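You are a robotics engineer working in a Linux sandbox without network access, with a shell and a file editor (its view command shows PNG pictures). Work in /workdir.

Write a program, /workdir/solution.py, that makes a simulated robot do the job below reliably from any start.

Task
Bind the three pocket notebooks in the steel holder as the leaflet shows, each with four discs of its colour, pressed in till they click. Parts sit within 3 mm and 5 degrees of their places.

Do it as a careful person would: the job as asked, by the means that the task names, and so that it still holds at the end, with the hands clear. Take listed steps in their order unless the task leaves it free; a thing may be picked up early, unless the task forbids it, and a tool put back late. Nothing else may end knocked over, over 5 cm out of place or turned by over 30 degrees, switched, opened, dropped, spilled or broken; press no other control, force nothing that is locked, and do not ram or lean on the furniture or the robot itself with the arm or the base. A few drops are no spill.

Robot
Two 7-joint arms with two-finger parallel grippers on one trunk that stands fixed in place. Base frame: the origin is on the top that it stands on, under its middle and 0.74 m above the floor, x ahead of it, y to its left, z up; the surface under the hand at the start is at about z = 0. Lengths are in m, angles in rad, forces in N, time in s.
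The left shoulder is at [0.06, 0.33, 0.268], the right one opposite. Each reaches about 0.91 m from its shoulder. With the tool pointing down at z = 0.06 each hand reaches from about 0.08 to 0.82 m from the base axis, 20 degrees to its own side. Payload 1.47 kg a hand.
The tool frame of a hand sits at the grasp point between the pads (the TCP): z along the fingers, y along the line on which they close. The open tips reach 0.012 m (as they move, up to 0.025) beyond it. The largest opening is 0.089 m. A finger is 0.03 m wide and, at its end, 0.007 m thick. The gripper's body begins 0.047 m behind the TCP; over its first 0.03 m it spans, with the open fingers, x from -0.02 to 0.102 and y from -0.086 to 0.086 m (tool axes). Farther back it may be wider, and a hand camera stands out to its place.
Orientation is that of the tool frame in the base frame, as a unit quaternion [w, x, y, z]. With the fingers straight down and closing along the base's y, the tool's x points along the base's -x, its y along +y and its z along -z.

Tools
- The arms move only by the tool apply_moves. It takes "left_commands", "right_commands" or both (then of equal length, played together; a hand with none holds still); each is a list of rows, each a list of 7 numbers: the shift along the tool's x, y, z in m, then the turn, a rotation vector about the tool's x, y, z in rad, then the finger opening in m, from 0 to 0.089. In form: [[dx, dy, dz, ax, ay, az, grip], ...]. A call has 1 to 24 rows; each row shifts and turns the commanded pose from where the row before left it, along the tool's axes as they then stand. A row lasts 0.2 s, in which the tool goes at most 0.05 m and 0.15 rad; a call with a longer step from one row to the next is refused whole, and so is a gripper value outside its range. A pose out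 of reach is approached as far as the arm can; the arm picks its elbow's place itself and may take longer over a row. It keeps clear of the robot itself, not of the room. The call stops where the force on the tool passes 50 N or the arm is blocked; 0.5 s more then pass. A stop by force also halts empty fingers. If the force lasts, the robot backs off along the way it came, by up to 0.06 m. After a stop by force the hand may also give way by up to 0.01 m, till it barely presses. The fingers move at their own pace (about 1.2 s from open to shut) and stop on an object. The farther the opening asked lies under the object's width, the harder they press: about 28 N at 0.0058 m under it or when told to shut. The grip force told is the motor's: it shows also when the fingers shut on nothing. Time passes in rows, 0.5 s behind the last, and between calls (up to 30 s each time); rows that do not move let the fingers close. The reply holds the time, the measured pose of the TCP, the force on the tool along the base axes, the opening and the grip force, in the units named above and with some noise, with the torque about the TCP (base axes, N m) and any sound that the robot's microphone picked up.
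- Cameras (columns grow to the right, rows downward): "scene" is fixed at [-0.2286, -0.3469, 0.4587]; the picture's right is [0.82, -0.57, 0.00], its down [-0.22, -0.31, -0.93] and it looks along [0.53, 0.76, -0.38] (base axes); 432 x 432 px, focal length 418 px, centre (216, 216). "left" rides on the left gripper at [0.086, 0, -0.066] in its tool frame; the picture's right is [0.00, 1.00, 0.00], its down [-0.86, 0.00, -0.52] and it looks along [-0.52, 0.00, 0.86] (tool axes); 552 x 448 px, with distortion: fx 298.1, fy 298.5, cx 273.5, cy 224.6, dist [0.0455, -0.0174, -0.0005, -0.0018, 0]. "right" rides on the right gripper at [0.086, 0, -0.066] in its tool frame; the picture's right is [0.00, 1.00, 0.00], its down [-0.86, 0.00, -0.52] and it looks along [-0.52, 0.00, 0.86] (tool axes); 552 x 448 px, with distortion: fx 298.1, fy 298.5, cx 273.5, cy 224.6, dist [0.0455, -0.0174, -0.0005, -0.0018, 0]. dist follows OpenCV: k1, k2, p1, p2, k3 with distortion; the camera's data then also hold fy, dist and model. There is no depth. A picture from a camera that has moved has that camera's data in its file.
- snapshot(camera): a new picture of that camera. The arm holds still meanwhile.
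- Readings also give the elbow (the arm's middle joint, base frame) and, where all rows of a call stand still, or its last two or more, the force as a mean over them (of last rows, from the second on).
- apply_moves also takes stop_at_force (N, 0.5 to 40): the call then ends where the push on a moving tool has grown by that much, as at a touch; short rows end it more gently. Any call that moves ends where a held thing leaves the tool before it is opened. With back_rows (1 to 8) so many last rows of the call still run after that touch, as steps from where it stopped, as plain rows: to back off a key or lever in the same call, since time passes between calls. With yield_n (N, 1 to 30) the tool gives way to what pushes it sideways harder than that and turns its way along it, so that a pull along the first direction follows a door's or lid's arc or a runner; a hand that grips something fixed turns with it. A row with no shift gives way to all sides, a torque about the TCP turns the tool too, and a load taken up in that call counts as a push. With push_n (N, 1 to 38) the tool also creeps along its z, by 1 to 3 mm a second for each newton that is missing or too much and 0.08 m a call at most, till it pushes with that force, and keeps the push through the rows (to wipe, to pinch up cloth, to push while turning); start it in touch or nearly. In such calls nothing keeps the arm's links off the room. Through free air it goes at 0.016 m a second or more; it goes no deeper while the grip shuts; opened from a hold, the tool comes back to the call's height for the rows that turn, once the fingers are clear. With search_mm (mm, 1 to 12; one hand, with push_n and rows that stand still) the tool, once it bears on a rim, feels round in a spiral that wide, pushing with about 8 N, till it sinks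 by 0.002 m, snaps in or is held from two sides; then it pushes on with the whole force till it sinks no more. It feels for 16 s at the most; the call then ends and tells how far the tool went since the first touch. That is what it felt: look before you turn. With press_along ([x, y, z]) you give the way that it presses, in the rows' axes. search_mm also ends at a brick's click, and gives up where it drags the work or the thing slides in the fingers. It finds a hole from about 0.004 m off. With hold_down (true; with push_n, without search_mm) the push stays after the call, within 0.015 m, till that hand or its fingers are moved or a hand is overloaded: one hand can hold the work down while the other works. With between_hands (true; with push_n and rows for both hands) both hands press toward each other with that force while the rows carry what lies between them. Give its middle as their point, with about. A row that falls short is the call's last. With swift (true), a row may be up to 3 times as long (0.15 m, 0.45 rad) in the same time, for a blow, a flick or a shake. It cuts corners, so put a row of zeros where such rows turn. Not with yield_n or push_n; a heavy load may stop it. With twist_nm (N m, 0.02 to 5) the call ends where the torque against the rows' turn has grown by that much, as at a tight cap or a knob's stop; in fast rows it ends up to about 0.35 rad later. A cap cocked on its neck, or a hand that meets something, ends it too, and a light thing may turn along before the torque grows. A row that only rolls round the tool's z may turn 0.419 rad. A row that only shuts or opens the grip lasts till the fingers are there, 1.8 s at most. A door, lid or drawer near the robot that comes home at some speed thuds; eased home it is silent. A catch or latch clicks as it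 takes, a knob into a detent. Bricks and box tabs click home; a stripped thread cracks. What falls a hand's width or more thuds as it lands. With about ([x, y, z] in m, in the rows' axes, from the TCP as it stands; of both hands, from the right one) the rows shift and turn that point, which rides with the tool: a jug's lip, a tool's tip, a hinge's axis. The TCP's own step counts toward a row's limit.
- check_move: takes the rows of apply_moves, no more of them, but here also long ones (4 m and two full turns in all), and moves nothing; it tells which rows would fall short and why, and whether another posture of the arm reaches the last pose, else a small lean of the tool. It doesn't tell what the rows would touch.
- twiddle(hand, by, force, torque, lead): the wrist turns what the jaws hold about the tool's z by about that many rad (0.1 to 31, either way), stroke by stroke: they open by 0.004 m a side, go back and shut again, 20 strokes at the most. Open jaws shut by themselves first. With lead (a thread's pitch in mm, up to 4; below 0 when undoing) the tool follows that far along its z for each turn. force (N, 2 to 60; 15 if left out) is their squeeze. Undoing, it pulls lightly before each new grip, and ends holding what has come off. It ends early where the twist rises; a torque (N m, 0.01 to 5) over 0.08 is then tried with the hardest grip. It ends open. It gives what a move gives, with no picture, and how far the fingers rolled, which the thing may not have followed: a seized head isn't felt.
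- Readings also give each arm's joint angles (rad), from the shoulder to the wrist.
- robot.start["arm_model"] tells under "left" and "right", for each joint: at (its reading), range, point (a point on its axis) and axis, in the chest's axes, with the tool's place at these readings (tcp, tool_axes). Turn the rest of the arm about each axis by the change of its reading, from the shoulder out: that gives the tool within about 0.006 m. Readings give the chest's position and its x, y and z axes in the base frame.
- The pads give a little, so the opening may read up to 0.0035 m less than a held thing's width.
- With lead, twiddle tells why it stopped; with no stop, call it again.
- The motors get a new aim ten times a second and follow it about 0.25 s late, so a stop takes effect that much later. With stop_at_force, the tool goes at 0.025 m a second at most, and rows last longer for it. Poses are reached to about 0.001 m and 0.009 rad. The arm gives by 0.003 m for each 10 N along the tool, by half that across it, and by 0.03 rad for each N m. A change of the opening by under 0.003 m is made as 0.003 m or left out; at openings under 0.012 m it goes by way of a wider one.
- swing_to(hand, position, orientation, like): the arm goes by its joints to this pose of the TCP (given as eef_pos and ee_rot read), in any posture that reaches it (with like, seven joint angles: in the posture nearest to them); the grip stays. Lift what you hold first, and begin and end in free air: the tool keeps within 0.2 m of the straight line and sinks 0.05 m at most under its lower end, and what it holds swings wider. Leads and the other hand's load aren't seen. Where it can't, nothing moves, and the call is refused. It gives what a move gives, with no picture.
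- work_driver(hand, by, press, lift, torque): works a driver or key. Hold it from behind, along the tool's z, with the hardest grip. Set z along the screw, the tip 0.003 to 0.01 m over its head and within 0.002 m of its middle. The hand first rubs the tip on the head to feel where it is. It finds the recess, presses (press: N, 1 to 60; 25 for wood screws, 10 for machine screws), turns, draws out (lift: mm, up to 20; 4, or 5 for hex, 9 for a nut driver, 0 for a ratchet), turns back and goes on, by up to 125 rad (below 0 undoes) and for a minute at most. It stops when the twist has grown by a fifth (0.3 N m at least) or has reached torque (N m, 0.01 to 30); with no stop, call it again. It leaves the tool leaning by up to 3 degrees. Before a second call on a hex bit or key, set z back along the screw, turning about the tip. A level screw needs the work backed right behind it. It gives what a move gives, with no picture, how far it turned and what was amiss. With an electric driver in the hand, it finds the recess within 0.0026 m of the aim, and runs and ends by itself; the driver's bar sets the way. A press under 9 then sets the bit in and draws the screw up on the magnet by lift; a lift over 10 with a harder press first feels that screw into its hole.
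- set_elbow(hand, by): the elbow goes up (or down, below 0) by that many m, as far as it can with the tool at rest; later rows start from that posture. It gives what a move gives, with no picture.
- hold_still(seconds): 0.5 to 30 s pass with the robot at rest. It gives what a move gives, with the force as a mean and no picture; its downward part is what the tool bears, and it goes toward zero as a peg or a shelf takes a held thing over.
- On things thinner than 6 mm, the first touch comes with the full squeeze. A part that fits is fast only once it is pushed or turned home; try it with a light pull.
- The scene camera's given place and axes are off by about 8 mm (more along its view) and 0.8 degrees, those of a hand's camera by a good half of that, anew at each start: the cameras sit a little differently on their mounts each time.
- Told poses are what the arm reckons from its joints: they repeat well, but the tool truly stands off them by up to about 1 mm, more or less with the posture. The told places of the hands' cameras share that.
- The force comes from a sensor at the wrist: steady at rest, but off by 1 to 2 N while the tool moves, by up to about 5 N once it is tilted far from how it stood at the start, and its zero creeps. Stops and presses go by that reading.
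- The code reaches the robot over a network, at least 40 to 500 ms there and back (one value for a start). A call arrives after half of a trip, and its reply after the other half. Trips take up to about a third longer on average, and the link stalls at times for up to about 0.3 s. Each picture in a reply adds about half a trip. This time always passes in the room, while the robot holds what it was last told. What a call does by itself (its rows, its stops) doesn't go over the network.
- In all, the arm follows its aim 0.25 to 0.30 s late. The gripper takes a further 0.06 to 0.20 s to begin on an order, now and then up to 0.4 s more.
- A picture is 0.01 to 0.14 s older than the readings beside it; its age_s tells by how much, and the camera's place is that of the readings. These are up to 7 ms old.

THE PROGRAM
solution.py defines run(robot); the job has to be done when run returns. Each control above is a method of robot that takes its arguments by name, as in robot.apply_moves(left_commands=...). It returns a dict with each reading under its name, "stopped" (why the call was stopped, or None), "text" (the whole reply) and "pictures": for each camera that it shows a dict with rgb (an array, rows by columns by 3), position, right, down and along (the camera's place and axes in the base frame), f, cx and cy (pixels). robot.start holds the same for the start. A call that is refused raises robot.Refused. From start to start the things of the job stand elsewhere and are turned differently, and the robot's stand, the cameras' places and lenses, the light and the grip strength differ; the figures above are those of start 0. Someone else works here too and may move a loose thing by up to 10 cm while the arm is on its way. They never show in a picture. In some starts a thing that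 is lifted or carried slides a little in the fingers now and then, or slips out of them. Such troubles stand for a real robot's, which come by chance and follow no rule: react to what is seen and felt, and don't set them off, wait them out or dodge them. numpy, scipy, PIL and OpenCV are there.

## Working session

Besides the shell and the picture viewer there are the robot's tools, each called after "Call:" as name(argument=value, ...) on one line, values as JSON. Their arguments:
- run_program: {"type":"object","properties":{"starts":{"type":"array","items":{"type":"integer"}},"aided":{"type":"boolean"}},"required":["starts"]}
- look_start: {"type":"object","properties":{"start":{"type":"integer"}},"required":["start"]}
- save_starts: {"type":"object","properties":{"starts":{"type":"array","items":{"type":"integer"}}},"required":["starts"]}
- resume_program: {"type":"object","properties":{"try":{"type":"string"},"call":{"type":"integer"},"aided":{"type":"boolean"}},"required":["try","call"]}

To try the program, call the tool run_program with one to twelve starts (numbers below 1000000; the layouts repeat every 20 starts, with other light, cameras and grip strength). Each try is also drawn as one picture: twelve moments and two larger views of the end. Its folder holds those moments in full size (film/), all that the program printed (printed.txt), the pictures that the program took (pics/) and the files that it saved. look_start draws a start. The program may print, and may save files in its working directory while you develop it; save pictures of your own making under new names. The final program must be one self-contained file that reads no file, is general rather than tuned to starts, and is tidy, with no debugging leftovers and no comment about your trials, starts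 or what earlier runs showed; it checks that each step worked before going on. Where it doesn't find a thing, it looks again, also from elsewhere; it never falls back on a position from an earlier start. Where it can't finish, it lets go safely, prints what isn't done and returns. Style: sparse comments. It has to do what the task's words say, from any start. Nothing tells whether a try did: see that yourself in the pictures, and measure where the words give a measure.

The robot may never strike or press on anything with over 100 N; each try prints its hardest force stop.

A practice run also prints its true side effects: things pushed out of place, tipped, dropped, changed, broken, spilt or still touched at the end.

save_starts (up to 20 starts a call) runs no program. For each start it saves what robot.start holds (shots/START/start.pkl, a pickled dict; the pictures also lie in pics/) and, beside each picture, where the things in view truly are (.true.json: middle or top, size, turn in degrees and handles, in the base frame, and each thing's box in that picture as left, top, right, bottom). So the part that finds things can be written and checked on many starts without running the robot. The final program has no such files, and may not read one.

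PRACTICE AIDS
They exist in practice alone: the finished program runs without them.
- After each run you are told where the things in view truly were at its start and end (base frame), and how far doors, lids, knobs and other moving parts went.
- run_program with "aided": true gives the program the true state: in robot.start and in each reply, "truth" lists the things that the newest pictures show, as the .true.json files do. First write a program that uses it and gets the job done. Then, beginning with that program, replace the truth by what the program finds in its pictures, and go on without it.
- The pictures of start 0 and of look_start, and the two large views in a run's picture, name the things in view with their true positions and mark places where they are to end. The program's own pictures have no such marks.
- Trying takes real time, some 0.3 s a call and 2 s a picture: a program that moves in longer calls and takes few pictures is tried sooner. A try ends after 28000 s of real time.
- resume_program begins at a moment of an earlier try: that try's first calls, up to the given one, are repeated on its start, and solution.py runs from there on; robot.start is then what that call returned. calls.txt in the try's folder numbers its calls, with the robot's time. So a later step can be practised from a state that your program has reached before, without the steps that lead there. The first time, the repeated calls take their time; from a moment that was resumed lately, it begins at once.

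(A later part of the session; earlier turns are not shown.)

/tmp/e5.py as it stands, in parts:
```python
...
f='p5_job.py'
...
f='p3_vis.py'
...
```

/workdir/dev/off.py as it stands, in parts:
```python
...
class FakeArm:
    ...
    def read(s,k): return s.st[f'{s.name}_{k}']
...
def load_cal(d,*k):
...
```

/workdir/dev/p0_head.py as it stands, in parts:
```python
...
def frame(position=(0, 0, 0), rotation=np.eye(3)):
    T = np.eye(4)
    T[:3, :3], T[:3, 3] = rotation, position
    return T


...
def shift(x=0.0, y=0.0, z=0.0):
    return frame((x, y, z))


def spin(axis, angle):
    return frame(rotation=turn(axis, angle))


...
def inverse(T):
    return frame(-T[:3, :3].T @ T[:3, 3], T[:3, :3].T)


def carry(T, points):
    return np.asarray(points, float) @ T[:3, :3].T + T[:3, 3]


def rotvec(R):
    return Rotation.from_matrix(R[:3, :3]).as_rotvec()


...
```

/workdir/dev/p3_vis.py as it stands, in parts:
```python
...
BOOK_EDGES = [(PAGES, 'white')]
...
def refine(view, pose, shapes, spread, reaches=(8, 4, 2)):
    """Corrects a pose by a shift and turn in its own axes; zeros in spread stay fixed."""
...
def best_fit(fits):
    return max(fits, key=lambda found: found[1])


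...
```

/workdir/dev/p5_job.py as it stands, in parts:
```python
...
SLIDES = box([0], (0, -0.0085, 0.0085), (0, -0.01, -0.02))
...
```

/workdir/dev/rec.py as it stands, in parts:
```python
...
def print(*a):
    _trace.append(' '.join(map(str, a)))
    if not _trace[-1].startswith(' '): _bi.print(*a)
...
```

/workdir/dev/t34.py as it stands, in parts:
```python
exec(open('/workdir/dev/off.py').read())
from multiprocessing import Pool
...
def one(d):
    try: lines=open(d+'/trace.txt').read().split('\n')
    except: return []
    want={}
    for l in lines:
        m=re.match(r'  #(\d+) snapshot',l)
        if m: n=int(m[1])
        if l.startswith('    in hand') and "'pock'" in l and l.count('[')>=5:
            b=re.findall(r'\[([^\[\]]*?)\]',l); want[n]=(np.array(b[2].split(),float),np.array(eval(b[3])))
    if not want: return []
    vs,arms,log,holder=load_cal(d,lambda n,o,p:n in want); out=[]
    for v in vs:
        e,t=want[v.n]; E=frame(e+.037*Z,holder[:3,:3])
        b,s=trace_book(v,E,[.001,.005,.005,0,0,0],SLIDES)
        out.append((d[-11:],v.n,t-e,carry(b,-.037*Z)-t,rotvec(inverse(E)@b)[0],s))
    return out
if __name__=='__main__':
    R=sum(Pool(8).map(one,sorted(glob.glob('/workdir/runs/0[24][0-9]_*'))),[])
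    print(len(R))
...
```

Call:
run_program(starts=[64,65,66,67,68,69,70,71,72,73,74,75], aided=true)

```text
start 64: the program ran to its end; ended at 465 s after 355 calls; force stops 0; side effects: none; picture: runs/046_start64/film.png
truly, at the start (base frame, m): pocket notebook middle [0.306, 0.195, 0.049], turned -83.0 degrees; pocket notebook middle [0.371, 0.203, 0.049], turned -83.0 degrees; pocket notebook middle [0.242, 0.188, 0.049], turned -83.0 degrees; binding disc middle [0.151, -0.181, 0.026], turned -74.0 degrees; binding disc middle [0.182, -0.291, 0.026], turned -74.0 degrees; binding disc middle [0.231, -0.237, 0.026], turned -74.0 degrees; binding disc middle [0.28, -0.184, 0.026], turned -74.0 degrees; binding disc middle [0.171, -0.254, 0.026], turned -74.0 degrees; binding disc middle [0.21, -0.164, 0.026], turned -74.0 degrees; binding disc middle [0.241, -0.274, 0.026], turned -74.0 degrees; binding disc middle [0.27, -0.147, 0.026], turned -74.0 degrees; binding disc middle [0.161, -0.218, 0.026], turned -74.0 degrees; binding disc middle [0.221, -0.201, 0.026], turned -74.0 degrees; binding disc middle [0.291, -0.221, 0.026], turned -74.0 degrees; binding disc middle [0.301, -0.257, 0.026], turned -74.0 degrees; leaflet middle [0.543, -0.15, 0.133], turned -79.0 degrees
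truly, at the end (base frame, m): pocket notebook middle [0.222, -0.025, 0.045], turned -90.0 degrees; pocket notebook middle [0.287, -0.025, 0.045], turned -90.0 degrees; pocket notebook middle [0.352, -0.025, 0.045], turned -90.0 degrees; binding disc middle [0.222, -0.013, 0.088], turned -90.0 degrees; binding disc middle [0.222, 0.013, 0.088], turned -90.0 degrees; binding disc middle [0.222, -0.038, 0.088], turned -90.0 degrees; binding disc middle [0.222, -0.063, 0.088], turned -90.0 degrees; binding disc middle [0.287, 0.013, 0.088], turned -90.0 degrees; binding disc middle [0.287, -0.038, 0.088], turned -90.0 degrees; binding disc middle [0.287, -0.012, 0.088], turned -90.0 degrees; binding disc middle [0.287, -0.063, 0.088], turned -90.0 degrees; binding disc middle [0.352, 0.013, 0.088], turned -90.0 degrees; binding disc middle [0.352, -0.013, 0.088], turned -90.0 degrees; binding disc middle [0.352, -0.064, 0.088], turned 90.0 degrees; binding disc middle [0.352, -0.038, 0.088], turned 90.0 degrees; short punch pin middle [0.352, -0.549, 0.03], turned -90.0 degrees
all three notebooks are bound

start 65: the program ran to its end; ended at 475 s after 372 calls; force stops 0; side effects: none; picture: runs/046_start65/film.png
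truly, at the start (base frame, m): pocket notebook middle [0.295, 0.265, 0.049], turned -74.0 degrees; pocket notebook middle [0.357, 0.283, 0.049], turned -74.0 degrees; pocket notebook middle [0.232, 0.247, 0.049], turned -74.0 degrees; binding disc middle [0.128, -0.041, 0.026], turned -92.0 degrees; binding disc middle [0.123, -0.155, 0.026], turned -92.0 degrees; binding disc middle [0.187, -0.12, 0.026], turned -92.0 degrees; binding disc middle [0.25, -0.084, 0.026], turned -92.0 degrees; binding disc middle [0.125, -0.117, 0.026], turned -92.0 degrees; binding disc middle [0.19, -0.044, 0.026], turned -92.0 degrees; binding disc middle [0.185, -0.158, 0.026], turned -92.0 degrees; binding disc middle [0.252, -0.046, 0.026], turned -92.0 degrees; binding disc middle [0.126, -0.079, 0.026], turned -92.0 degrees; binding disc middle [0.188, -0.082, 0.026], turned -92.0 degrees; binding disc middle [0.249, -0.122, 0.026], turned -92.0 degrees; binding disc middle [0.247, -0.16, 0.026], turned -92.0 degrees; notebook rack middle [0.295, 0.265, 0.013], turned -74.0 degrees
truly, at the end (base frame, m): pocket notebook middle [0.222, 0.074, 0.045], turned -90.0 degrees; pocket notebook middle [0.287, 0.074, 0.045], turned -90.0 degrees; pocket notebook middle [0.352, 0.074, 0.045], turned -90.0 degrees; binding disc middle [0.222, 0.087, 0.088], turned -90.0 degrees; binding disc middle [0.222, 0.112, 0.088], turned -90.0 degrees; binding disc middle [0.222, 0.036, 0.088], turned -90.0 degrees; binding disc middle [0.222, 0.062, 0.088], turned -90.0 degrees; binding disc middle [0.287, 0.113, 0.088], turned -90.0 degrees; binding disc middle [0.287, 0.062, 0.088], turned -89.0 degrees; binding disc middle [0.287, 0.087, 0.088], turned -89.0 degrees; binding disc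 middle [0.287, 0.036, 0.088], turned -90.0 degrees; binding disc middle [0.352, 0.113, 0.088], turned -90.0 degrees; binding disc middle [0.352, 0.087, 0.088], turned -90.0 degrees; binding disc middle [0.352, 0.036, 0.088], turned -90.0 degrees; binding disc middle [0.352, 0.062, 0.088], turned -90.0 degrees; short punch pin middle [0.352, -0.449, 0.03], turned -90.0 degrees
setback: the left hand lost its part
all three notebooks are bound

start 66: the program ran to its end; ended at 543 s after 370 calls; force stops 0; side effects: none; picture: runs/046_start66/film.png
truly, at the start (base frame, m): pocket notebook middle [0.322, 0.265, 0.049], turned -84.0 degrees; pocket notebook middle [0.387, 0.272, 0.049], turned -84.0 degrees; pocket notebook middle [0.258, 0.259, 0.049], turned -84.0 degrees; binding disc middle [0.124, -0.128, 0.026], turned -59.0 degrees; binding disc middle [0.183, -0.226, 0.026], turned -59.0 degrees; binding disc middle [0.216, -0.161, 0.026], turned -59.0 degrees; binding disc middle [0.249, -0.096, 0.026], turned -59.0 degrees; binding disc middle [0.163, -0.193, 0.026], turned -59.0 degrees; binding disc middle [0.177, -0.096, 0.026], turned -59.0 degrees; binding disc middle [0.236, -0.194, 0.026], turned -59.0 degrees; binding disc middle [0.23, -0.064, 0.026], turned -59.0 degrees; binding disc middle [0.143, -0.161, 0.026], turned -59.0 degrees; binding disc middle [0.196, -0.129, 0.026], turned -59.0 degrees; binding disc middle [0.269, -0.129, 0.026], turned -59.0 degrees; binding disc middle [0.289, -0.161, 0.026], turned -59.0 degrees; thumb nut middle [0.357, -0.31, 0.017], turned 90.0 degrees
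truly, at the end (base frame, m): pocket notebook middle [0.222, 0.074, 0.045], turned -90.0 degrees; pocket notebook middle [0.287, 0.076, 0.045], turned -90.0 degrees; pocket notebook middle [0.352, 0.075, 0.045], turned -90.0 degrees; binding disc middle [0.222, 0.087, 0.088], turned -90.0 degrees; binding disc middle [0.222, 0.113, 0.088], turned -90.0 degrees; binding disc middle [0.222, 0.062, 0.088], turned -90.0 degrees; binding disc middle [0.222, 0.036, 0.088], turned -90.0 degrees; binding disc middle [0.287, 0.114, 0.088], turned -90.0 degrees; binding disc middle [0.287, 0.088, 0.088], turned -90.0 degrees; binding disc middle [0.287, 0.063, 0.088], turned -90.0 degrees; binding disc middle [0.287, 0.038, 0.088], turned -90.0 degrees; binding disc middle [0.352, 0.113, 0.088], turned 90.0 degrees; binding disc middle [0.352, 0.087, 0.088], turned -90.0 degrees; binding disc middle [0.352, 0.037, 0.088], turned -90.0 degrees; binding disc middle [0.352, 0.062, 0.088], turned -90.0 degrees; short punch pin middle [0.352, -0.449, 0.03], turned -90.0 degrees
all three notebooks are bound

start 67: the program ran to its end; ended at 551 s after 348 calls; force stops 0; side effects: none; picture: runs/046_start67/film.png
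truly, at the start (base frame, m): pocket notebook middle [0.368, 0.549, 0.049], turned -83.0 degrees; pocket notebook middle [0.432, 0.557, 0.049], turned -83.0 degrees; pocket notebook middle [0.303, 0.541, 0.049], turned -83.0 degrees; binding disc middle [0.197, 0.188, 0.026], turned -106.0 degrees; binding disc middle [0.166, 0.078, 0.026], turned -106.0 degrees; binding disc middle [0.236, 0.098, 0.026], turned -106.0 degrees; binding disc middle [0.306, 0.118, 0.026], turned -106.0 degrees; binding disc middle [0.176, 0.115, 0.026], turned -106.0 degrees; binding disc middle [0.256, 0.171, 0.026], turned -106.0 degrees; binding disc middle [0.226, 0.061, 0.026], turned -106.0 degrees; binding disc middle [0.316, 0.154, 0.026], turned -106.0 degrees; binding disc middle [0.187, 0.151, 0.026], turned -106.0 degrees; binding disc middle [0.246, 0.135, 0.026], turned -106.0 degrees; binding disc middle [0.296, 0.081, 0.026], turned -106.0 degrees; binding disc middle [0.285, 0.045, 0.026], turned -106.0 degrees; thumb nut middle [0.407, -0.06, 0.017], turned 90.0 degrees
truly, at the end (base frame, m): pocket notebook middle [0.272, 0.325, 0.045], turned -90.0 degrees; pocket notebook middle [0.337, 0.325, 0.045], turned -90.0 degrees; pocket notebook middle [0.402, 0.325, 0.045], turned -90.0 degrees; binding disc middle [0.272, 0.363, 0.088], turned -90.0 degrees; binding disc middle [0.272, 0.338, 0.088], turned -90.0 degrees; binding disc middle [0.272, 0.312, 0.088], turned 90.0 degrees; binding disc middle [0.272, 0.287, 0.088], turned -90.0 degrees; binding disc middle [0.337, 0.363, 0.088], turned -90.0 degrees; binding disc middle [0.337, 0.337, 0.088], turned -90.0 degrees; binding disc middle [0.337, 0.312, 0.088], turned -90.0 degrees; binding disc middle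 [0.337, 0.287, 0.088], turned -90.0 degrees; binding disc middle [0.402, 0.363, 0.088], turned -90.0 degrees; binding disc middle [0.402, 0.338, 0.088], turned -90.0 degrees; binding disc middle [0.402, 0.287, 0.088], turned -91.0 degrees; binding disc middle [0.402, 0.312, 0.088], turned -90.0 degrees; short punch pin middle [0.402, -0.307, 0.03], turned -90.0 degrees
all three notebooks are bound

start 68: the program ran to its end; ended at 704 s after 430 calls; force stops 0; side effects: none; picture: runs/046_start68/film.png
truly, at the start (base frame, m): pocket notebook middle [0.333, 0.469, 0.049], turned -103.0 degrees; pocket notebook middle [0.396, 0.455, 0.049], turned -103.0 degrees; pocket notebook middle [0.27, 0.483, 0.049], turned -103.0 degrees; binding disc middle [0.22, 0.103, 0.026], turned -83.0 degrees; binding disc middle [0.233, -0.01, 0.026], turned -83.0 degrees; binding disc middle [0.29, 0.035, 0.026], turned -83.0 degrees; binding disc middle [0.347, 0.08, 0.026], turned -83.0 degrees; binding disc middle [0.229, 0.027, 0.026], turned -83.0 degrees; binding disc middle [0.281, 0.11, 0.026], turned -83.0 degrees; binding disc middle [0.295, -0.003, 0.026], turned -83.0 degrees; binding disc middle [0.343, 0.117, 0.026], turned -83.0 degrees; binding disc middle [0.224, 0.065, 0.026], turned -83.0 degrees; binding disc middle [0.286, 0.072, 0.026], turned -83.0 degrees; binding disc middle [0.352, 0.042, 0.026], turned -83.0 degrees; binding disc middle [0.356, 0.004, 0.026], turned -83.0 degrees; notebook rack middle [0.333, 0.469, 0.013], turned -103.0 degrees
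truly, at the end (base frame, m): pocket notebook middle [0.272, 0.274, 0.045], turned -90.0 degrees; pocket notebook middle [0.337, 0.275, 0.045], turned -90.0 degrees; pocket notebook middle [0.402, 0.274, 0.045], turned -90.0 degrees; binding disc middle [0.272, 0.287, 0.088], turned -90.0 degrees; binding disc middle [0.272, 0.312, 0.088], turned -90.0 degrees; binding disc middle [0.272, 0.262, 0.088], turned -90.0 degrees; binding disc middle [0.272, 0.236, 0.088], turned -90.0 degrees; binding disc middle [0.337, 0.313, 0.088], turned -90.0 degrees; binding disc middle [0.337, 0.262, 0.088], turned -90.0 degrees; binding disc middle [0.337, 0.287, 0.088], turned -90.0 degrees; binding disc middle [0.337, 0.237, 0.088], turned -90.0 degrees; binding disc middle [0.402, 0.312, 0.088], turned -90.0 degrees; binding disc middle [0.402, 0.262, 0.088], turned -90.0 degrees; binding disc middle [0.402, 0.236, 0.088], turned 90.0 degrees; binding disc middle [0.402, 0.287, 0.088], turned -90.0 degrees; short punch pin middle [0.402, -0.357, 0.03], turned -90.0 degrees
setback: the left hand lost its part
stray red [ 0.2429 -0.053   0.0021] tilt 2 share 1.00 [('bind', [0.242, -0.052, 0.003], -30.0, 90)]
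ways 0 20 20 [('left', np.float64(0.33))] #185
no click -0.0013 [0.0005 0.0004] [('bind', [0.404, 0.237, 0.087], 90.0, 7)]
all three notebooks are bound

start 69: the program ran to its end; ended at 650 s after 417 calls; force stops 0; side effects: none; picture: runs/046_start69/film.png
truly, at the start (base frame, m): pocket notebook middle [0.165, 0.58, 0.049], turned -86.0 degrees; pocket notebook middle [0.229, 0.584, 0.049], turned -86.0 degrees; pocket notebook middle [0.1, 0.576, 0.049], turned -86.0 degrees; binding disc middle [0.116, 0.197, 0.026], turned -71.0 degrees; binding disc middle [0.175, 0.217, 0.026], turned -71.0 degrees; binding disc middle [0.129, 0.161, 0.026], turned -71.0 degrees; binding disc middle [0.258, 0.166, 0.026], turned -71.0 degrees; binding disc middle [0.271, 0.13, 0.026], turned -71.0 degrees; thumb nut middle [0.357, -0.01, 0.017], turned 90.0 degrees; thumb nut middle [0.357, -0.07, 0.017], turned 90.0 degrees; leaflet middle [0.55, 0.282, 0.133], turned -95.0 degrees; urethane buffer middle [0.297, -0.01, 0.02], turned -90.0 degrees; short punch pin middle [0.352, -0.149, 0.03], turned -90.0 degrees; urethane buffer middle [0.297, -0.07, 0.02], turned -90.0 degrees; peg board middle [0.297, -0.04, 0.011], turned -90.0 degrees; long punch pin middle [0.352, -0.185, 0.032], turned -90.0 degrees
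truly, at the end (base frame, m): pocket notebook middle [0.222, 0.374, 0.045], turned -90.0 degrees; pocket notebook middle [0.287, 0.374, 0.045], turned -90.0 degrees; pocket notebook middle [0.351, 0.375, 0.045], turned -90.0 degrees; binding disc middle [0.222, 0.387, 0.088], turned 90.0 degrees; binding disc middle [0.222, 0.413, 0.088], turned -89.0 degrees; binding disc middle [0.222, 0.362, 0.088], turned -90.0 degrees; binding disc middle [0.222, 0.336, 0.088], turned -90.0 degrees; binding disc middle [0.287, 0.387, 0.088], turned -90.0 degrees; binding disc middle [0.287, 0.413, 0.088], turned 90.0 degrees; binding disc middle [0.287, 0.336, 0.088], turned -90.0 degrees; binding disc middle [0.287, 0.362, 0.088], turned -90.0 degrees; binding disc middle [0.351, 0.413, 0.088], turned 90.0 degrees; binding disc middle [0.351, 0.387, 0.088], turned 90.0 degrees; binding disc middle [0.351, 0.362, 0.088], turned -90.0 degrees; binding disc middle [0.351, 0.337, 0.088], turned -90.0 degrees; short punch pin middle [0.352, -0.257, 0.03], turned -90.0 degrees
setback: the left hand lost its part
stray red [0.1754 0.0409 0.0024] tilt 3 share 1.00 [('bind', [0.174, 0.04, 0.003], 26.0, 90)]
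ways 0 22 22 [('right', np.float64(0.21))] #186
setback: the left hand lost its part
all three notebooks are bound

start 70: the program ran to its end; ended at 639 s after 380 calls; force stops 0; side effects: none; picture: runs/046_start70/film.png
truly, at the start (base frame, m): pocket notebook middle [0.365, 0.471, 0.049], turned -65.0 degrees; pocket notebook middle [0.424, 0.498, 0.049], turned -65.0 degrees; pocket notebook middle [0.306, 0.443, 0.049], turned -65.0 degrees; binding disc middle [0.25, 0.069, 0.026], turned -64.0 degrees; binding disc middle [0.3, -0.034, 0.026], turned -64.0 degrees; binding disc middle [0.339, 0.027, 0.026], turned -64.0 degrees; binding disc middle [0.379, 0.089, 0.026], turned -64.0 degrees; binding disc middle [0.283, 0.0, 0.026], turned -64.0 degrees; binding disc middle [0.306, 0.096, 0.026], turned -64.0 degrees; binding disc middle [0.356, -0.007, 0.026], turned -64.0 degrees; binding disc middle [0.362, 0.123, 0.026], turned -64.0 degrees; binding disc middle [0.267, 0.035, 0.026], turned -64.0 degrees; binding disc middle [0.323, 0.062, 0.026], turned -64.0 degrees; binding disc middle [0.395, 0.054, 0.026], turned -64.0 degrees; binding disc middle [0.412, 0.02, 0.026], turned -64.0 degrees; notebook rack middle [0.365, 0.471, 0.013], turned -65.0 degrees
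truly, at the end (base frame, m): pocket notebook middle [0.272, 0.274, 0.045], turned -90.0 degrees; pocket notebook middle [0.337, 0.274, 0.045], turned -90.0 degrees; pocket notebook middle [0.402, 0.274, 0.045], turned -90.0 degrees; binding disc middle [0.272, 0.312, 0.088], turned -90.0 degrees; binding disc middle [0.272, 0.287, 0.088], turned 90.0 degrees; binding disc middle [0.272, 0.262, 0.088], turned -90.0 degrees; binding disc middle [0.272, 0.236, 0.088], turned -90.0 degrees; binding disc middle [0.337, 0.312, 0.088], turned -90.0 degrees; binding disc middle [0.337, 0.287, 0.088], turned -90.0 degrees; binding disc middle [0.337, 0.262, 0.088], turned -90.0 degrees; binding disc middle [0.337, 0.236, 0.088], turned -90.0 degrees; binding disc middle [0.402, 0.287, 0.088], turned -90.0 degrees; binding disc middle [0.402, 0.236, 0.088], turned -90.0 degrees; binding disc middle [0.402, 0.262, 0.088], turned -90.0 degrees; binding disc middle [0.402, 0.312, 0.088], turned -90.0 degrees; short punch pin middle [0.402, -0.357, 0.03], turned -90.0 degrees
setback: the left hand lost its part
all three notebooks are bound

start 71: the program ran to its end; ended at 509 s after 352 calls; force stops 0; side effects: none; picture: runs/046_start71/film.png
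truly, at the start (base frame, m): pocket notebook middle [0.32, 0.543, 0.049], turned -120.0 degrees; pocket notebook middle [0.376, 0.51, 0.049], turned -120.0 degrees; pocket notebook middle [0.264, 0.576, 0.049], turned -120.0 degrees; binding disc middle [0.222, 0.112, 0.026], turned -55.0 degrees; binding disc middle [0.288, 0.019, 0.026], turned -55.0 degrees; binding disc middle [0.316, 0.086, 0.026], turned -55.0 degrees; binding disc middle [0.345, 0.152, 0.026], turned -55.0 degrees; binding disc middle [0.266, 0.05, 0.026], turned -55.0 degrees; binding disc middle [0.273, 0.148, 0.026], turned -55.0 degrees; binding disc middle [0.338, 0.054, 0.026], turned -55.0 degrees; binding disc middle [0.324, 0.183, 0.026], turned -55.0 degrees; binding disc middle [0.244, 0.081, 0.026], turned -55.0 degrees; binding disc middle [0.295, 0.117, 0.026], turned -55.0 degrees; binding disc middle [0.367, 0.121, 0.026], turned -55.0 degrees; binding disc middle [0.389, 0.09, 0.026], turned -55.0 degrees; thumb nut middle [0.407, -0.06, 0.017], turned 90.0 degrees
truly, at the end (base frame, m): pocket notebook middle [0.272, 0.324, 0.045], turned -90.0 degrees; pocket notebook middle [0.337, 0.324, 0.045], turned -90.0 degrees; pocket notebook middle [0.402, 0.325, 0.045], turned -90.0 degrees; binding disc middle [0.272, 0.362, 0.088], turned 90.0 degrees; binding disc middle [0.272, 0.337, 0.088], turned -90.0 degrees; binding disc middle [0.272, 0.312, 0.088], turned 90.0 degrees; binding disc middle [0.272, 0.286, 0.088], turned -90.0 degrees; binding disc middle [0.337, 0.337, 0.088], turned -90.0 degrees; binding disc middle [0.337, 0.362, 0.088], turned -90.0 degrees; binding disc middle [0.337, 0.312, 0.088], turned -90.0 degrees; binding disc middle [0.337, 0.286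, 0.088], turned -90.0 degrees; binding disc middle [0.402, 0.363, 0.088], turned 90.0 degrees; binding disc middle [0.402, 0.312, 0.088], turned -90.0 degrees; binding disc middle [0.402, 0.287, 0.088], turned -90.0 degrees; binding disc middle [0.402, 0.337, 0.088], turned 90.0 degrees; short punch pin middle [0.402, -0.307, 0.03], turned -90.0 degrees
all three notebooks are bound

start 72: the program ran to its end; ended at 586 s after 448 calls; force stops 0; side effects: none; picture: runs/046_start72/film.png
truly, at the start (base frame, m): pocket notebook middle [0.216, 0.457, 0.049], turned -81.0 degrees; pocket notebook middle [0.28, 0.467, 0.049], turned -81.0 degrees; pocket notebook middle [0.152, 0.447, 0.049], turned -81.0 degrees; binding disc middle [0.125, 0.006, 0.026], turned -85.0 degrees; binding disc middle [0.184, 0.049, 0.026], turned -85.0 degrees; binding disc middle [0.187, 0.012, 0.026], turned -85.0 degrees; binding disc middle [0.246, 0.055, 0.026], turned -85.0 degrees; binding disc middle [0.249, 0.017, 0.026], turned -85.0 degrees; leaflet middle [0.566, 0.352, 0.133], turned -94.0 degrees; notebook rack middle [0.216, 0.457, 0.013], turned -81.0 degrees; thumb nut middle [0.357, -0.11, 0.017], turned 90.0 degrees; urethane buffer middle [0.297, -0.11, 0.02], turned -90.0 degrees; thumb nut middle [0.357, -0.17, 0.017], turned 90.0 degrees; peg board middle [0.297, -0.14, 0.011], turned -90.0 degrees; urethane buffer middle [0.297, -0.17, 0.02], turned -90.0 degrees; brass spacer middle [0.237, -0.11, 0.021], turned -90.0 degrees
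truly, at the end (base frame, m): pocket notebook middle [0.222, 0.274, 0.045], turned -90.0 degrees; pocket notebook middle [0.287, 0.275, 0.045], turned -90.0 degrees; pocket notebook middle [0.352, 0.275, 0.045], turned -90.0 degrees; binding disc middle [0.222, 0.313, 0.088], turned -89.0 degrees; binding disc middle [0.222, 0.287, 0.088], turned -90.0 degrees; binding disc middle [0.222, 0.262, 0.088], turned -90.0 degrees; binding disc middle [0.222, 0.236, 0.088], turned -90.0 degrees; binding disc middle [0.287, 0.287, 0.088], turned -90.0 degrees; binding disc middle [0.287, 0.313, 0.088], turned -90.0 degrees; binding disc middle [0.287, 0.262, 0.088], turned -90.0 degrees; binding disc middle [0.287, 0.236, 0.088], turned -90.0 degrees; binding disc middle [0.352, 0.313, 0.088], turned -90.0 degrees; binding disc middle [0.352, 0.287, 0.088], turned -90.0 degrees; binding disc middle [0.352, 0.262, 0.088], turned -90.0 degrees; binding disc middle [0.352, 0.237, 0.088], turned -90.0 degrees; short punch pin middle [0.352, -0.357, 0.03], turned -90.0 degrees
slid red [ -0.4  -0.  -19.2] 0.0
book high red 0.017
book high red 0.0166
book high red 0.0175
book high red 0.0334
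book high red 0.0167
book high red 0.0156
book high red 0.0181
book high red 0.0336
book high red 0.0177
book high red 0.0174
book high red 0.0163
setback: the red notebook does not enter its pocket
slid red [ 0.1 -0.5  5.4] -0.107
all three notebooks are bound

start 73: the program ran to its end; ended at 484 s after 384 calls; force stops 0; side effects: none; picture: runs/046_start73/film.png
truly, at the start (base frame, m): pocket notebook middle [0.32, 0.541, 0.049], turned -72.0 degrees; pocket notebook middle [0.382, 0.561, 0.049], turned -72.0 degrees; pocket notebook middle [0.258, 0.522, 0.049], turned -72.0 degrees; binding disc middle [0.282, 0.197, 0.026], turned -90.0 degrees; binding disc middle [0.283, 0.083, 0.026], turned -90.0 degrees; binding disc middle [0.344, 0.121, 0.026], turned -90.0 degrees; binding disc middle [0.406, 0.159, 0.026], turned -90.0 degrees; binding disc middle [0.282, 0.121, 0.026], turned -90.0 degrees; binding disc middle [0.344, 0.197, 0.026], turned -90.0 degrees; binding disc middle [0.345, 0.083, 0.026], turned -90.0 degrees; binding disc middle [0.406, 0.197, 0.026], turned -90.0 degrees; binding disc middle [0.282, 0.159, 0.026], turned -90.0 degrees; binding disc middle [0.344, 0.159, 0.026], turned -90.0 degrees; binding disc middle [0.406, 0.121, 0.026], turned -90.0 degrees; binding disc middle [0.407, 0.083, 0.026], turned -90.0 degrees; disc rack middle [0.343, 0.14, 0.01], turned -90.0 degrees
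truly, at the end (base frame, m): pocket notebook middle [0.272, 0.324, 0.045], turned -90.0 degrees; pocket notebook middle [0.337, 0.324, 0.045], turned -90.0 degrees; pocket notebook middle [0.402, 0.324, 0.045], turned -90.0 degrees; binding disc middle [0.272, 0.312, 0.088], turned -90.0 degrees; binding disc middle [0.272, 0.337, 0.088], turned -90.0 degrees; binding disc middle [0.272, 0.286, 0.088], turned -90.0 degrees; binding disc middle [0.272, 0.362, 0.088], turned 90.0 degrees; binding disc middle [0.337, 0.337, 0.088], turned -90.0 degrees; binding disc middle [0.337, 0.286, 0.088], turned -90.0 degrees; binding disc middle [0.337, 0.312, 0.088], turned -90.0 degrees; binding disc middle [0.337, 0.362, 0.088], turned 90.0 degrees; binding disc middle [0.402, 0.312, 0.088], turned -90.0 degrees; binding disc middle [0.402, 0.286, 0.088], turned -90.0 degrees; binding disc middle [0.402, 0.362, 0.088], turned 90.0 degrees; binding disc middle [0.402, 0.337, 0.088], turned -90.0 degrees; short punch pin middle [0.402, -0.307, 0.03], turned -90.0 degrees
slid yellow [ 0.5  1.  -9.2] 0.0
no click -0.0008 [ 0.0011 -0.0001] [('bind', [0.34, 0.362, 0.087], 91.0, 7)]
all three notebooks are bound

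start 74: the program ran to its end; ended at 543 s after 348 calls; force stops 0; side effects: none; picture: runs/046_start74/film.png
truly, at the start (base frame, m): pocket notebook middle [0.302, 0.514, 0.049], turned -102.0 degrees; pocket notebook middle [0.366, 0.5, 0.049], turned -102.0 degrees; pocket notebook middle [0.239, 0.528, 0.049], turned -102.0 degrees; binding disc middle [0.255, 0.162, 0.026], turned -88.0 degrees; binding disc middle [0.259, 0.048, 0.026], turned -88.0 degrees; binding disc middle [0.32, 0.089, 0.026], turned -88.0 degrees; binding disc middle [0.38, 0.129, 0.026], turned -88.0 degrees; binding disc middle [0.258, 0.086, 0.026], turned -88.0 degrees; binding disc middle [0.316, 0.165, 0.026], turned -88.0 degrees; binding disc middle [0.321, 0.051, 0.026], turned -88.0 degrees; binding disc middle [0.378, 0.167, 0.026], turned -88.0 degrees; binding disc middle [0.256, 0.124, 0.026], turned -88.0 degrees; binding disc middle [0.318, 0.127, 0.026], turned -88.0 degrees; binding disc middle [0.382, 0.091, 0.026], turned -88.0 degrees; binding disc middle [0.383, 0.053, 0.026], turned -88.0 degrees; leaflet middle [0.537, 0.208, 0.133], turned -94.0 degrees
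truly, at the end (base frame, m): pocket notebook middle [0.222, 0.326, 0.045], turned -90.0 degrees; pocket notebook middle [0.287, 0.325, 0.045], turned -90.0 degrees; pocket notebook middle [0.352, 0.326, 0.045], turned -90.0 degrees; binding disc middle [0.222, 0.338, 0.088], turned -90.0 degrees; binding disc middle [0.222, 0.313, 0.088], turned -90.0 degrees; binding disc middle [0.222, 0.287, 0.088], turned -90.0 degrees; binding disc middle [0.222, 0.364, 0.088], turned 90.0 degrees; binding disc middle [0.287, 0.337, 0.088], turned -90.0 degrees; binding disc middle [0.287, 0.287, 0.088], turned -90.0 degrees; binding disc middle [0.287, 0.312, 0.088], turned -90.0 degrees; binding disc middle [0.287, 0.363, 0.088], turned 90.0 degrees; binding disc middle [0.352, 0.313, 0.088], turned -90.0 degrees; binding disc middle [0.352, 0.288, 0.088], turned -90.0 degrees; binding disc middle [0.352, 0.364, 0.088], turned -90.0 degrees; binding disc middle [0.352, 0.338, 0.088], turned -90.0 degrees; short punch pin middle [0.352, -0.307, 0.03], turned -90.0 degrees
all three notebooks are bound

start 75: the program ran to its end; ended at 526 s after 372 calls; force stops 0; side effects: none; picture: runs/046_start75/film.png
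truly, at the start (base frame, m): pocket notebook middle [0.289, 0.246, 0.049], turned -87.0 degrees; pocket notebook middle [0.354, 0.249, 0.049], turned -87.0 degrees; pocket notebook middle [0.224, 0.243, 0.049], turned -87.0 degrees; binding disc middle [0.262, -0.078, 0.026], turned -117.0 degrees; binding disc middle [0.211, -0.18, 0.026], turned -117.0 degrees; binding disc middle [0.283, -0.174, 0.026], turned -117.0 degrees; binding disc middle [0.356, -0.168, 0.026], turned -117.0 degrees; binding disc middle [0.228, -0.146, 0.026], turned -117.0 degrees; binding disc middle [0.318, -0.106, 0.026], turned -117.0 degrees; binding disc middle [0.266, -0.208, 0.026], turned -117.0 degrees; binding disc middle [0.373, -0.134, 0.026], turned -117.0 degrees; binding disc middle [0.245, -0.112, 0.026], turned -117.0 degrees; binding disc middle [0.3, -0.14, 0.026], turned -117.0 degrees; binding disc middle [0.339, -0.202, 0.026], turned -117.0 degrees; binding disc middle [0.322, -0.236, 0.026], turned -117.0 degrees; leaflet middle [0.581, 0.146, 0.133], turned -99.0 degrees
truly, at the end (base frame, m): pocket notebook middle [0.222, 0.075, 0.045], turned -90.0 degrees; pocket notebook middle [0.287, 0.074, 0.045], turned -90.0 degrees; pocket notebook middle [0.352, 0.074, 0.045], turned -90.0 degrees; binding disc middle [0.222, 0.036, 0.088], turned -90.0 degrees; binding disc middle [0.222, 0.062, 0.088], turned -90.0 degrees; binding disc middle [0.222, 0.087, 0.088], turned -90.0 degrees; binding disc middle [0.222, 0.113, 0.088], turned -90.0 degrees; binding disc middle [0.287, 0.062, 0.088], turned -90.0 degrees; binding disc middle [0.287, 0.036, 0.088], turned -90.0 degrees; binding disc middle [0.287, 0.087, 0.088], turned -90.0 degrees; binding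 disc middle [0.287, 0.113, 0.088], turned -90.0 degrees; binding disc middle [0.352, 0.036, 0.088], turned 90.0 degrees; binding disc middle [0.352, 0.062, 0.088], turned -90.0 degrees; binding disc middle [0.352, 0.087, 0.088], turned -90.0 degrees; binding disc middle [0.352, 0.113, 0.088], turned -90.0 degrees; short punch pin middle [0.352, -0.449, 0.03], turned -90.0 degrees
all three notebooks are bound
```

```bash
cd /workdir/runs/046_start72; grep -n "BOOK\|racked\|in hand\|trace\|holder\|slid\|setback\|   at \|standing" trace.txt | head -40 | cut -c1-260; sed -n 36,75p trace.txt | cut -c1-200
```

```text
8:    find_holder [0.2871 0.2763] 0.9375
25:    BOOK red left 1.907438348759481 1.5414080750397623 -0.034089832560140004 0.75
36:    trace 0.9714285714285714 [-0.0021 -0.0013  0.    ] [ 0.      0.     -0.0042]
37:    racked [-0.0021 -0.0013  0.    ] -0.004201864619343215 0.9714285714285714
46:    trace 0.2549019607843137 [-0.0014  0.0021 -0.0049] [0. 0. 0.]
47:    trace 0.6153846153846154 [-0.0004 -0.     -0.0192] [0. 0. 0.]
48:    trace 0.72 [-0.0004  0.0015 -0.0168] [-0.1386  0.      0.    ]
49:    in hand [-0.0004 -0.     -0.0192] [0. 0. 0.] 0.6153846153846154 [0.2228 0.2754 0.1001] [('pock', [0.222, 0.271, 0.086], -90.0, 10)]
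50:slid red [ -0.4  -0.  -19.2] 0.0
51:    holder [-0.0003 -0.0002  0.    ] 0.0028555829577252014 0.8975903614457831
120:setback: the red notebook does not enter its pocket
121:   at stand_book ('red',) #88 [('pock', [0.221, 0.272, 0.072], -90.0, 10)]
138:    BOOK red left 1.9429935478672422 1.5400253421177745 -0.034089832560140004 0.75
144:    trace 0.7428571428571429 [-0.0002  0.0015  0.    ] [0.     0.     0.0063]
145:    trace 0.6142857142857143 [-0.0004  0.027   0.    ] [0.     0.     0.0058]
146:    trace 0.9142857142857143 [-0.0003  0.0007  0.0063] [-0.1105 -0.0005  0.0066]
147:    racked [-0.0002  0.0015  0.    ] 0.0062775775414518065 0.7428571428571429
156:    trace 0.6444444444444445 [ 0.0001 -0.0008  0.0018] [0. 0. 0.]
157:    trace 0.6444444444444445 [ 0.0001 -0.0008  0.0018] [0. 0. 0.]
158:    trace 0.8444444444444444 [ 0.0001 -0.0005  0.0054] [-0.1069 -0.     -0.    ]
159:    in hand [ 0.0001 -0.0005  0.0054] [-0.1069 -0.     -0.    ] 0.8444444444444444 [0.2228 0.275  0.0998] [('pock', [0.223, 0.27, 0.107], -90.0, 8)]
160:slid red [ 0.1 -0.5  5.4] -0.107
161:    holder [-0.0004 -0.0001  0.    ] 0.0026995932758297207 0.8802395209580839
179:    standing [-0.0005  0.0001 -0.0001] [ 0.0228  0.     -0.0008] 0.9428571428571428
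180:    BOOK yellow left 0.33822012394934436 0.4354359697385192 7.347880794884119e-19 -1.2246467991473532e-16
186:    trace 1.0 [-0.0003  0.0003  0.    ] [0.     0.     0.0005]
187:    racked [-0.0003  0.0003  0.    ] 0.0005301743869005338 1.0
196:    trace 0.72 [0.     0.0006 0.0004] [0. 0. 0.]
197:    trace 0.7916666666666666 [0.     0.0004 0.0002] [0. 0. 0.]
198:    trace 0.6666666666666666 [0.0001 0.0002 0.0002] [-0.0056  0.      0.    ]
199:    in hand [0.     0.0006 0.0004] [0. 0. 0.] 0.72 [0.2876 0.2747 0.1004] [('pock', [0.288, 0.275, 0.1], -90.0, 0)]
200:    holder [-0. -0.  0.] 0.000804278984521304 0.8857142857142857
208:    standing [ 0.     -0.0004 -0.0006] [-0.0117 -0.      0.0018] 0.8714285714285714
209:    BOOK blue left 1.5259555312866446 0.9874368827284559 0.0014844237555271384 -0.2500000000000001
218:    trace 1.0 [-0.0002  0.0003  0.    ] [0.     0.     0.0008]
219:    racked [-0.0002  0.0003  0.    ] 0.000824795462148642 1.0
228:    trace 0.9310344827586207 [-0.0001  0.0009  0.0003] [0. 0. 0.]
229:    in hand [-0.0001  0.0009  0.0003] [0. 0. 0.] 0.9310344827586207 [0.3528 0.275  0.1002] [('pock', [0.353, 0.275, 0.1], -90.0, 0)]
230:    holder [-0.0001  0.0001  0.    ] 0.001517592298375286 0.9107142857142857
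238:    standing [ 0.0002  0.0003 -0.0004] [-0.0054 -0.     -0.0039] 0.9285714285714286
    trace 0.9714285714285714 [-0.0021 -0.0013  0.    ] [ 0.      0.     -0.0042]
    racked [-0.0021 -0.0013  0.    ] -0.004201864619343215 0.9714285714285714
  #24 apply l t40 13 {'stop_at_force': 4} [0.2212, 0.4221, 0.0805] F [-0.6, -0.1, 0.8] op 0.0275 0.1  
  #25 apply l t42 2  [0.2211, 0.4222, 0.0804] F [-0.2, -0.4, 0.7] op 0.0109 28.2  
  #26 apply l t43 4  [0.2209, 0.4226, 0.1007] F [-0.4, -0.4, -0.4] op 0.0109 16.1  
  #27 apply l t44 4  [0.2212, 0.4224, 0.1866] F [-0.6, 0.2, -0.8] op 0.0109 27.9  
  #28 swing l t46 0  [0.2226, 0.2415, 0.1864] F [-0.4, -0.8, -0.3] op 0.0109 27.3 q [0.56, -0.48, 0.42, 2.66, -0.26, 1.54, 2.55] dq 0.02 
  #29 check_move every row is in reach
  #30 apply l t48 5  [0.2218, 0.2403, 0.1315] F [-0.1, -0.5, 0.2] op 0.0109 28.0  
  #31 snapshot left
    trace 0.2549019607843137 [-0.0014  0.0021 -0.0049] [0. 0. 0.]
    trace 0.6153846153846154 [-0.0004 -0.     -0.0192] [0. 0. 0.]
    trace 0.72 [-0.0004  0.0015 -0.0168] [-0.1386  0.      0.    ]
    in hand [-0.0004 -0.     -0.0192] [0. 0. 0.] 0.6153846153846154 [0.2228 0.2754 0.1001] [('pock', [0.222, 0.271, 0.086], -90.0, 10)]
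slid red [ -0.4  -0.  -19.2] 0.0
    holder [-0.0003 -0.0002  0.    ] 0.0028555829577252014 0.8975903614457831
  #32 apply l t49 2  [0.2224, 0.2397, 0.1357] F [-0.3, -0.7, -0.1] op 0.0109 27.8  
  #33 apply l t52 21 {'stop_at_force': 3} [0.2222, 0.2402, 0.1127] F [-0.5, -0.8, 1.2] op 0.0109 28.0  {'stopped': 'stopped in row 13 (left hand): touch'}
  #34 apply l t54 2  [0.2223, 0.2401, 0.1126] F [-1.2, 1.3, 8.4] op 0.0109 27.6  
book high red 0.017
  #35 apply l t54 1  [0.2225, 0.2396, 0.1182] F [-0.4, -0.6, -0.5] op 0.0109 28.2  
  #36 apply l t55 2  [0.222, 0.2427, 0.1357] F [-0.4, -0.7, -0.3] op 0.0109 28.1  
  #37 apply l t59 21 {'stop_at_force': 3} [0.222, 0.2429, 0.1123] F [0.1, -0.1, 1.4] op 0.0109 28.0  {'stopped': 'stopped in row 14 (left hand): touch'}
  #38 apply l t60 2  [0.2221, 0.2429, 0.1122] F [-0.6, 1.5, 8.1] op 0.0109 28.1  
book high red 0.0166
  #39 apply l t61 1  [0.2228, 0.2424, 0.1182] F [-0.1, -0.3, -0.4] op 0.0109 27.4  
  #40 apply l t62 2  [0.2224, 0.2361, 0.1352] F [-0.4, -0.4, -0.1] op 0.0109 28.2  
  #41 apply l t65 21 {'stop_at_force': 3} [0.2222, 0.2362, 0.1132] F [-0.5, -0.1, 1.5] op 0.0109 28.0  {'stopped': 'stopped in row 13 (left hand): touch'}
  #42 apply l t66 2  [0.2224, 0.2361, 0.1131] F [-1.1, 1.4, 8.2] op 0.0109 27.8  
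book high red 0.0175
  #43 apply l t67 1  [0.2224, 0.236, 0.119] F [-0.2, -0.3, 0.4] op 0.0109 27.8  
  #44 apply l t68 2  [0.2248, 0.2392, 0.1356] F [0.0, -0.3, -0.2] op 0.0109 28.0  
  #45 apply l t69 21 {'stop_at_force': 3} [0.225, 0.2387, 0.1296] F [-0.1, -0.4, 1.1] op 0.0109 27.9  {'stopped': 'stopped in row 5 (left hand): touch'}
  #46 apply l t70 2  [0.2252, 0.2381, 0.129] F [-0.6, -1.2, 5.0] op 0.0109 28.5  
book high red 0.0334
  #47 apply l t71 1  [0.225, 0.2393, 0.1356] F [0.2, -0.4, 0.0] op 0.0109 27.5  
  #48 apply l t72 2  [0.2198, 0.2403, 0.1361] F [0.0, -0.6, -0.3] op 0.0109 27.6  
  #49 apply l t75 21 {'stop_at_force': 3} [0.2206, 0.2403, 0.1158] F [1.8, -0.5, -0.9] op 0.0112 28.2  {'stopped': 'stopped in row 12 (left hand): touch'}
  #50 apply l t76 2  [0.2204, 0.2402, 0.1143] F [2.5, -1.0, 0.5] op 0.0112 28.2  
  #51 apply l t77 1  [0.2207, 0.2402, 0.1141] F [1.5, -0.7, 0.1] op 0.0112 28.2  
```

```bash
cd /workdir/runs; for s in 68 73; do grep -B16 -A10 "^no click" 046_start$s/trace.txt | cut -c1-190; echo; done; cat /workdir/dev/pic.py
```

```text
  #328 check_move every row is in reach
  #329 apply r t544 3  [0.4019, 0.2369, 0.1413] F [-0.3, 0.2, -0.3] op 0.0048 25.7  
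  #330 snapshot right
    in hand [0.4021 0.2368 0.1152] [('bind', [0.404, 0.238, 0.116], 90.0, 6)]
    book [-0.0008 -0.0006  0.    ] 0.9428571428571428
  #331 apply r t545 1  [0.4013, 0.2366, 0.1341] F [-0.2, 0.1, -0.2] op 0.0048 26.3  
  #332 apply r t550 19 {'stop_at_force': 3} [0.4019, 0.2366, 0.1133] F [-0.5, -0.1, 0.9] op 0.0048 26.2  {'stopped': 'stopped in row 19 (right hand): touch'}
  #333 apply r t552 2  [0.4012, 0.2362, 0.113] F [0.3, 0.6, 2.8] op 0.0048 26.2  
  #334 apply r t553 2  [0.4015, 0.236, 0.1129] F [0.0, -0.1, 5.2] op 0.0048 26.3  
  #335 apply r t554 2  [0.402, 0.2362, 0.1127] F [-0.1, -0.3, 7.2] op 0.0048 25.9  
  #336 apply r t556 2  [0.4023, 0.2365, 0.1127] F [0.2, -0.4, 9.1] op 0.0048 25.9  
  #337 apply r t557 3  [0.4021, 0.2363, 0.1126] F [0.7, 0.4, 10.6] op 0.0048 26.5  
  #338 apply r t558 2  [0.4023, 0.2362, 0.1125] F [0.7, 0.0, 13.0] op 0.0048 27.2  
  #339 apply r t560 2  [0.4023, 0.2364, 0.1124] F [0.9, -1.3, 16.8] op 0.0048 26.2  
  #340 apply r t561 3  [0.4019, 0.2363, 0.1123] F [1.8, -0.8, 18.9] op 0.0048 26.5  
    pushed -0.0012994169774180886 [1.8, -0.8, 18.9]
no click -0.0013 [0.0005 0.0004] [('bind', [0.404, 0.237, 0.087], 90.0, 7)]
  #341 apply r t562 2  [0.4014, 0.2352, 0.1331] F [0.0, 0.1, 0.3] op 0.0048 26.5  
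  #342 apply r t564 1  [0.3983, 0.2355, 0.1332] F [0.1, -0.1, -0.5] op 0.0048 26.5  
  #343 apply r t568 19 {'stop_at_force': 3} [0.3985, 0.2355, 0.1129] F [-0.1, 0.3, 2.5] op 0.0048 26.7  
  #344 apply r t570 2  [0.3995, 0.2359, 0.1129] F [-0.5, -1.0, 5.0] op 0.0048 26.3  
  #345 apply r t571 3  [0.3992, 0.2361, 0.1127] F [0.2, -1.7, 7.3] op 0.0048 27.1  
  #346 apply r t572 2  [0.3993, 0.2363, 0.1128] F [-0.1, -2.9, 10.1] op 0.0048 26.2  {'heard': 'snap'}
    pushed -0.0007994169774180881 [-0.1, -2.9, 10.1]
  #347 apply r t574 1  [0.3999, 0.2361, 0.1138] F [0.0, 0.0, 1.6] op 0.0048 26.6  
  #348 apply r t575 2  [0.3993, 0.2357, 0.1123] F [-0.3, 0.1, -0.2] op 0.018 0.1  
  #349 apply r t577 4  [0.3994, 0.2356, 0.1526] F [-0.4, 0.2, -0.3] op 0.018 0.0  

  #271 apply l t338 3  [0.4086, 0.1972, 0.0638] F [0.3, -0.3, 0.1] op 0.0048 26.9  
  #272 apply l t340 4  [0.4085, 0.1964, 0.1579] F [0.5, 0.1, 0.3] op 0.0048 26.1  
  #273 swing l t344 0  [0.3383, 0.3626, 0.1577] F [0.1, -0.3, 0.6] op 0.0048 26.7 q [-0.13, -0.59, 0.02, 2.78, 0.01, 0.95, -0.12] dq 0.00 
  #274 check_move every row is in reach
  #275 apply l t345 3  [0.3377, 0.363, 0.141] F [0.5, 0.1, 0.4] op 0.0048 27.1  
  #276 snapshot left
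    in hand [0.3379 0.363  0.1154] [('bind', [0.339, 0.363, 0.115], 90.0, 6)]
    book [-0.0008 -0.0004  0.    ] 0.6571428571428571
  #277 apply l t346 1  [0.3376, 0.3619, 0.1328] F [0.2, -0.4, -0.1] op 0.0048 26.3  
  #278 apply l t350 19 {'stop_at_force': 3} [0.3374, 0.3627, 0.1134] F [0.4, -0.3, 1.2] op 0.0048 26.8  {'stopped': 'stopped in row 19 (left hand): touch'}
  #279 apply l t351 2  [0.3374, 0.3622, 0.113] F [0.6, -0.1, 4.2] op 0.0048 26.9  
  #280 apply l t352 2  [0.3384, 0.3628, 0.1127] F [0.0, -1.1, 8.4] op 0.0048 25.9  
  #281 apply l t353 3  [0.3384, 0.363, 0.1126] F [0.6, -0.2, 11.1] op 0.0048 26.7  
  #282 apply l t355 3  [0.3379, 0.3626, 0.1125] F [1.5, 0.3, 14.3] op 0.0048 26.2  
  #283 apply l t356 2  [0.3381, 0.3625, 0.1123] F [1.2, -0.4, 18.3] op 0.0048 27.0  
    pushed -0.0008003872661087319 [1.2, -0.4, 18.3]
no click -0.0008 [ 0.0011 -0.0001] [('bind', [0.34, 0.362, 0.087], 91.0, 7)]
  #284 apply l t357 2  [0.3362, 0.3622, 0.1326] F [0.1, -0.2, 0.4] op 0.0048 25.7  
  #285 apply l t358 1  [0.3335, 0.3621, 0.1329] F [0.3, -0.3, 0.3] op 0.0048 26.1  
  #286 apply l t362 19 {'stop_at_force': 3} [0.3347, 0.3626, 0.1133] F [0.3, -0.1, 1.9] op 0.0048 26.3  {'stopped': 'stopped in row 19 (left hand): touch'}
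  #287 apply l t363 2  [0.3339, 0.3625, 0.113] F [0.7, -0.3, 4.9] op 0.0048 26.6  
  #288 apply l t364 2  [0.3349, 0.3629, 0.113] F [-0.1, -0.5, 8.8] op 0.0048 26.4  
  #289 apply l t365 3  [0.3354, 0.3628, 0.1131] F [0.1, 0.1, 12.8] op 0.0048 26.8  {'heard': 'snap'}
    pushed -3.8726610872286127e-07 [0.1, 0.1, 12.8]
  #290 apply l t366 1  [0.3348, 0.3628, 0.1138] F [1.8, -0.2, 1.7] op 0.0048 26.4  
  #291 apply l t368 2  [0.3346, 0.3628, 0.1133] F [0.2, -0.3, 0.3] op 0.018 0.1  
  #292 apply l t369 4  [0.3347, 0.3625, 0.1535] F [0.3, -0.3, 0.6] op 0.018 0.2  

# pic.py run call... -> file names of the snapshots taken at (or last before) those calls
import sys,pickle,glob,os
d='/workdir/runs/'+sys.argv[1]; log=pickle.load(open(d+'/log.pkl','rb'))
files=sorted((f for f in glob.glob(d+'/pics/*.png') if '/000_' not in f),key=lambda f:int(os.path.basename(f).split('_')[0]))
ns=[n for n,l in enumerate(log) if l[0]=='snapshot']; files=files[-len(ns):]
print(' '.join(files[max(i for i,n in enumerate(ns) if n<=int(c))] for c in sys.argv[2:]))
```

```bash
cd /workdir/dev; cat > t35.py <<'EOF'
exec(open('/workdir/dev/off.py').read())
from multiprocessing import Pool
def dbg(*a): pass
def one(d):
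    try: lines=open(d+'/trace.txt').read().split('\n')
    except: return []
    want={}
    for l in lines:
        m=re.match(r'  #(\d+) snapshot',l)
        if m: n=int(m[1])
        if l.startswith('    in hand') and "'pock'" in l and l.count('[')>=5:
            b=re.findall(r'\[([^\[\]]*?)\]',l); t=eval(l[l.index("[('"):])[0]; want[n]=(np.array(b[2].split(),float),np.array(t[1]),t[3])
    if not want: return []
    vs,arms,log,holder=load_cal(d,lambda n,o,p:n in want); out=[]
    sp=[.001,.005,.005,0,0,0]; lo=np.maximum(sp,[0,0,.01,.1,0,0]); R=(16,10,5,2)
    for v in vs:
        e,t,tilt=want[v.n]; E=frame(e+.037*Z,holder[:3,:3])
        if abs((t-e)[1])>.02: continue
        a=refine(v,E,BOOK_EDGES,sp,R)
        b=best_fit(refine(v,E@frame(g),BOOK_EDGES,sp,R) for g in SLIDES)
        base=b[0] if b[1]>a[1]+.18 else a[0]
        c=best_fit(refine(v,base@shift(y=y)@spin(0,k),BOOK_EDGES,lo,R) for y in (0,-.008,.008) for k in (0,-.15,.15))
        out.append((d[-11:],v.n,(t-e)[1:]*1e3,tilt,[(round(f[1],2),((carry(f[0],-.037*Z)-t)[1:]*1e3).round(),round(np.degrees(rotvec(inverse(E)@f[0])[0]))) for f in (a,b,c)]))
    return out
if __name__=='__main__':
    R=sum(Pool(8).map(one,sorted(glob.glob('/workdir/runs/0[24][0-9]_*'))),[])
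    print(len(R))
    for r in R:
        (a,_,_),(b,_,_),(c,_,k)=r[4]
        if r[3]>2 or (a<=.8 and c>a+.03 and abs(k)>2): print(r[0],r[1],r[2].round(),r[3],'|',*['%.2f %s %d |'%f for f in r[4]])
EOF
python3 t35.py
```

```text
165
024_start16 74 [ 1. -1.] 179 | 0.59 [-2.  2.] 0 | 0.59 [-2.  2.] 0 | 0.58 [ 4. -1.] -6 |
027_start32 31 [ 0. -0.] 0 | 0.75 [ 1. -0.] 0 | 0.75 [ 1. -0.] 0 | 0.79 [ 5. -5.] 6 |
043_start58 31 [ 1. -0.] 0 | 0.52 [-1.  0.] 0 | 0.52 [-1.  0.] 0 | 0.69 [ 2. -2.] 3 |
046_start72 31 [ -4. -14.] 10 | 0.24 [6. 9.] 0 | 0.62 [ 4. -5.] 0 | 0.72 [ 1. -2.] -8 |
046_start72 114 [-5.  7.] 8 | 0.64 [ 4. -5.] 0 | 0.64 [ 4. -5.] 0 | 0.84 [ 0. -2.] -6 |
```

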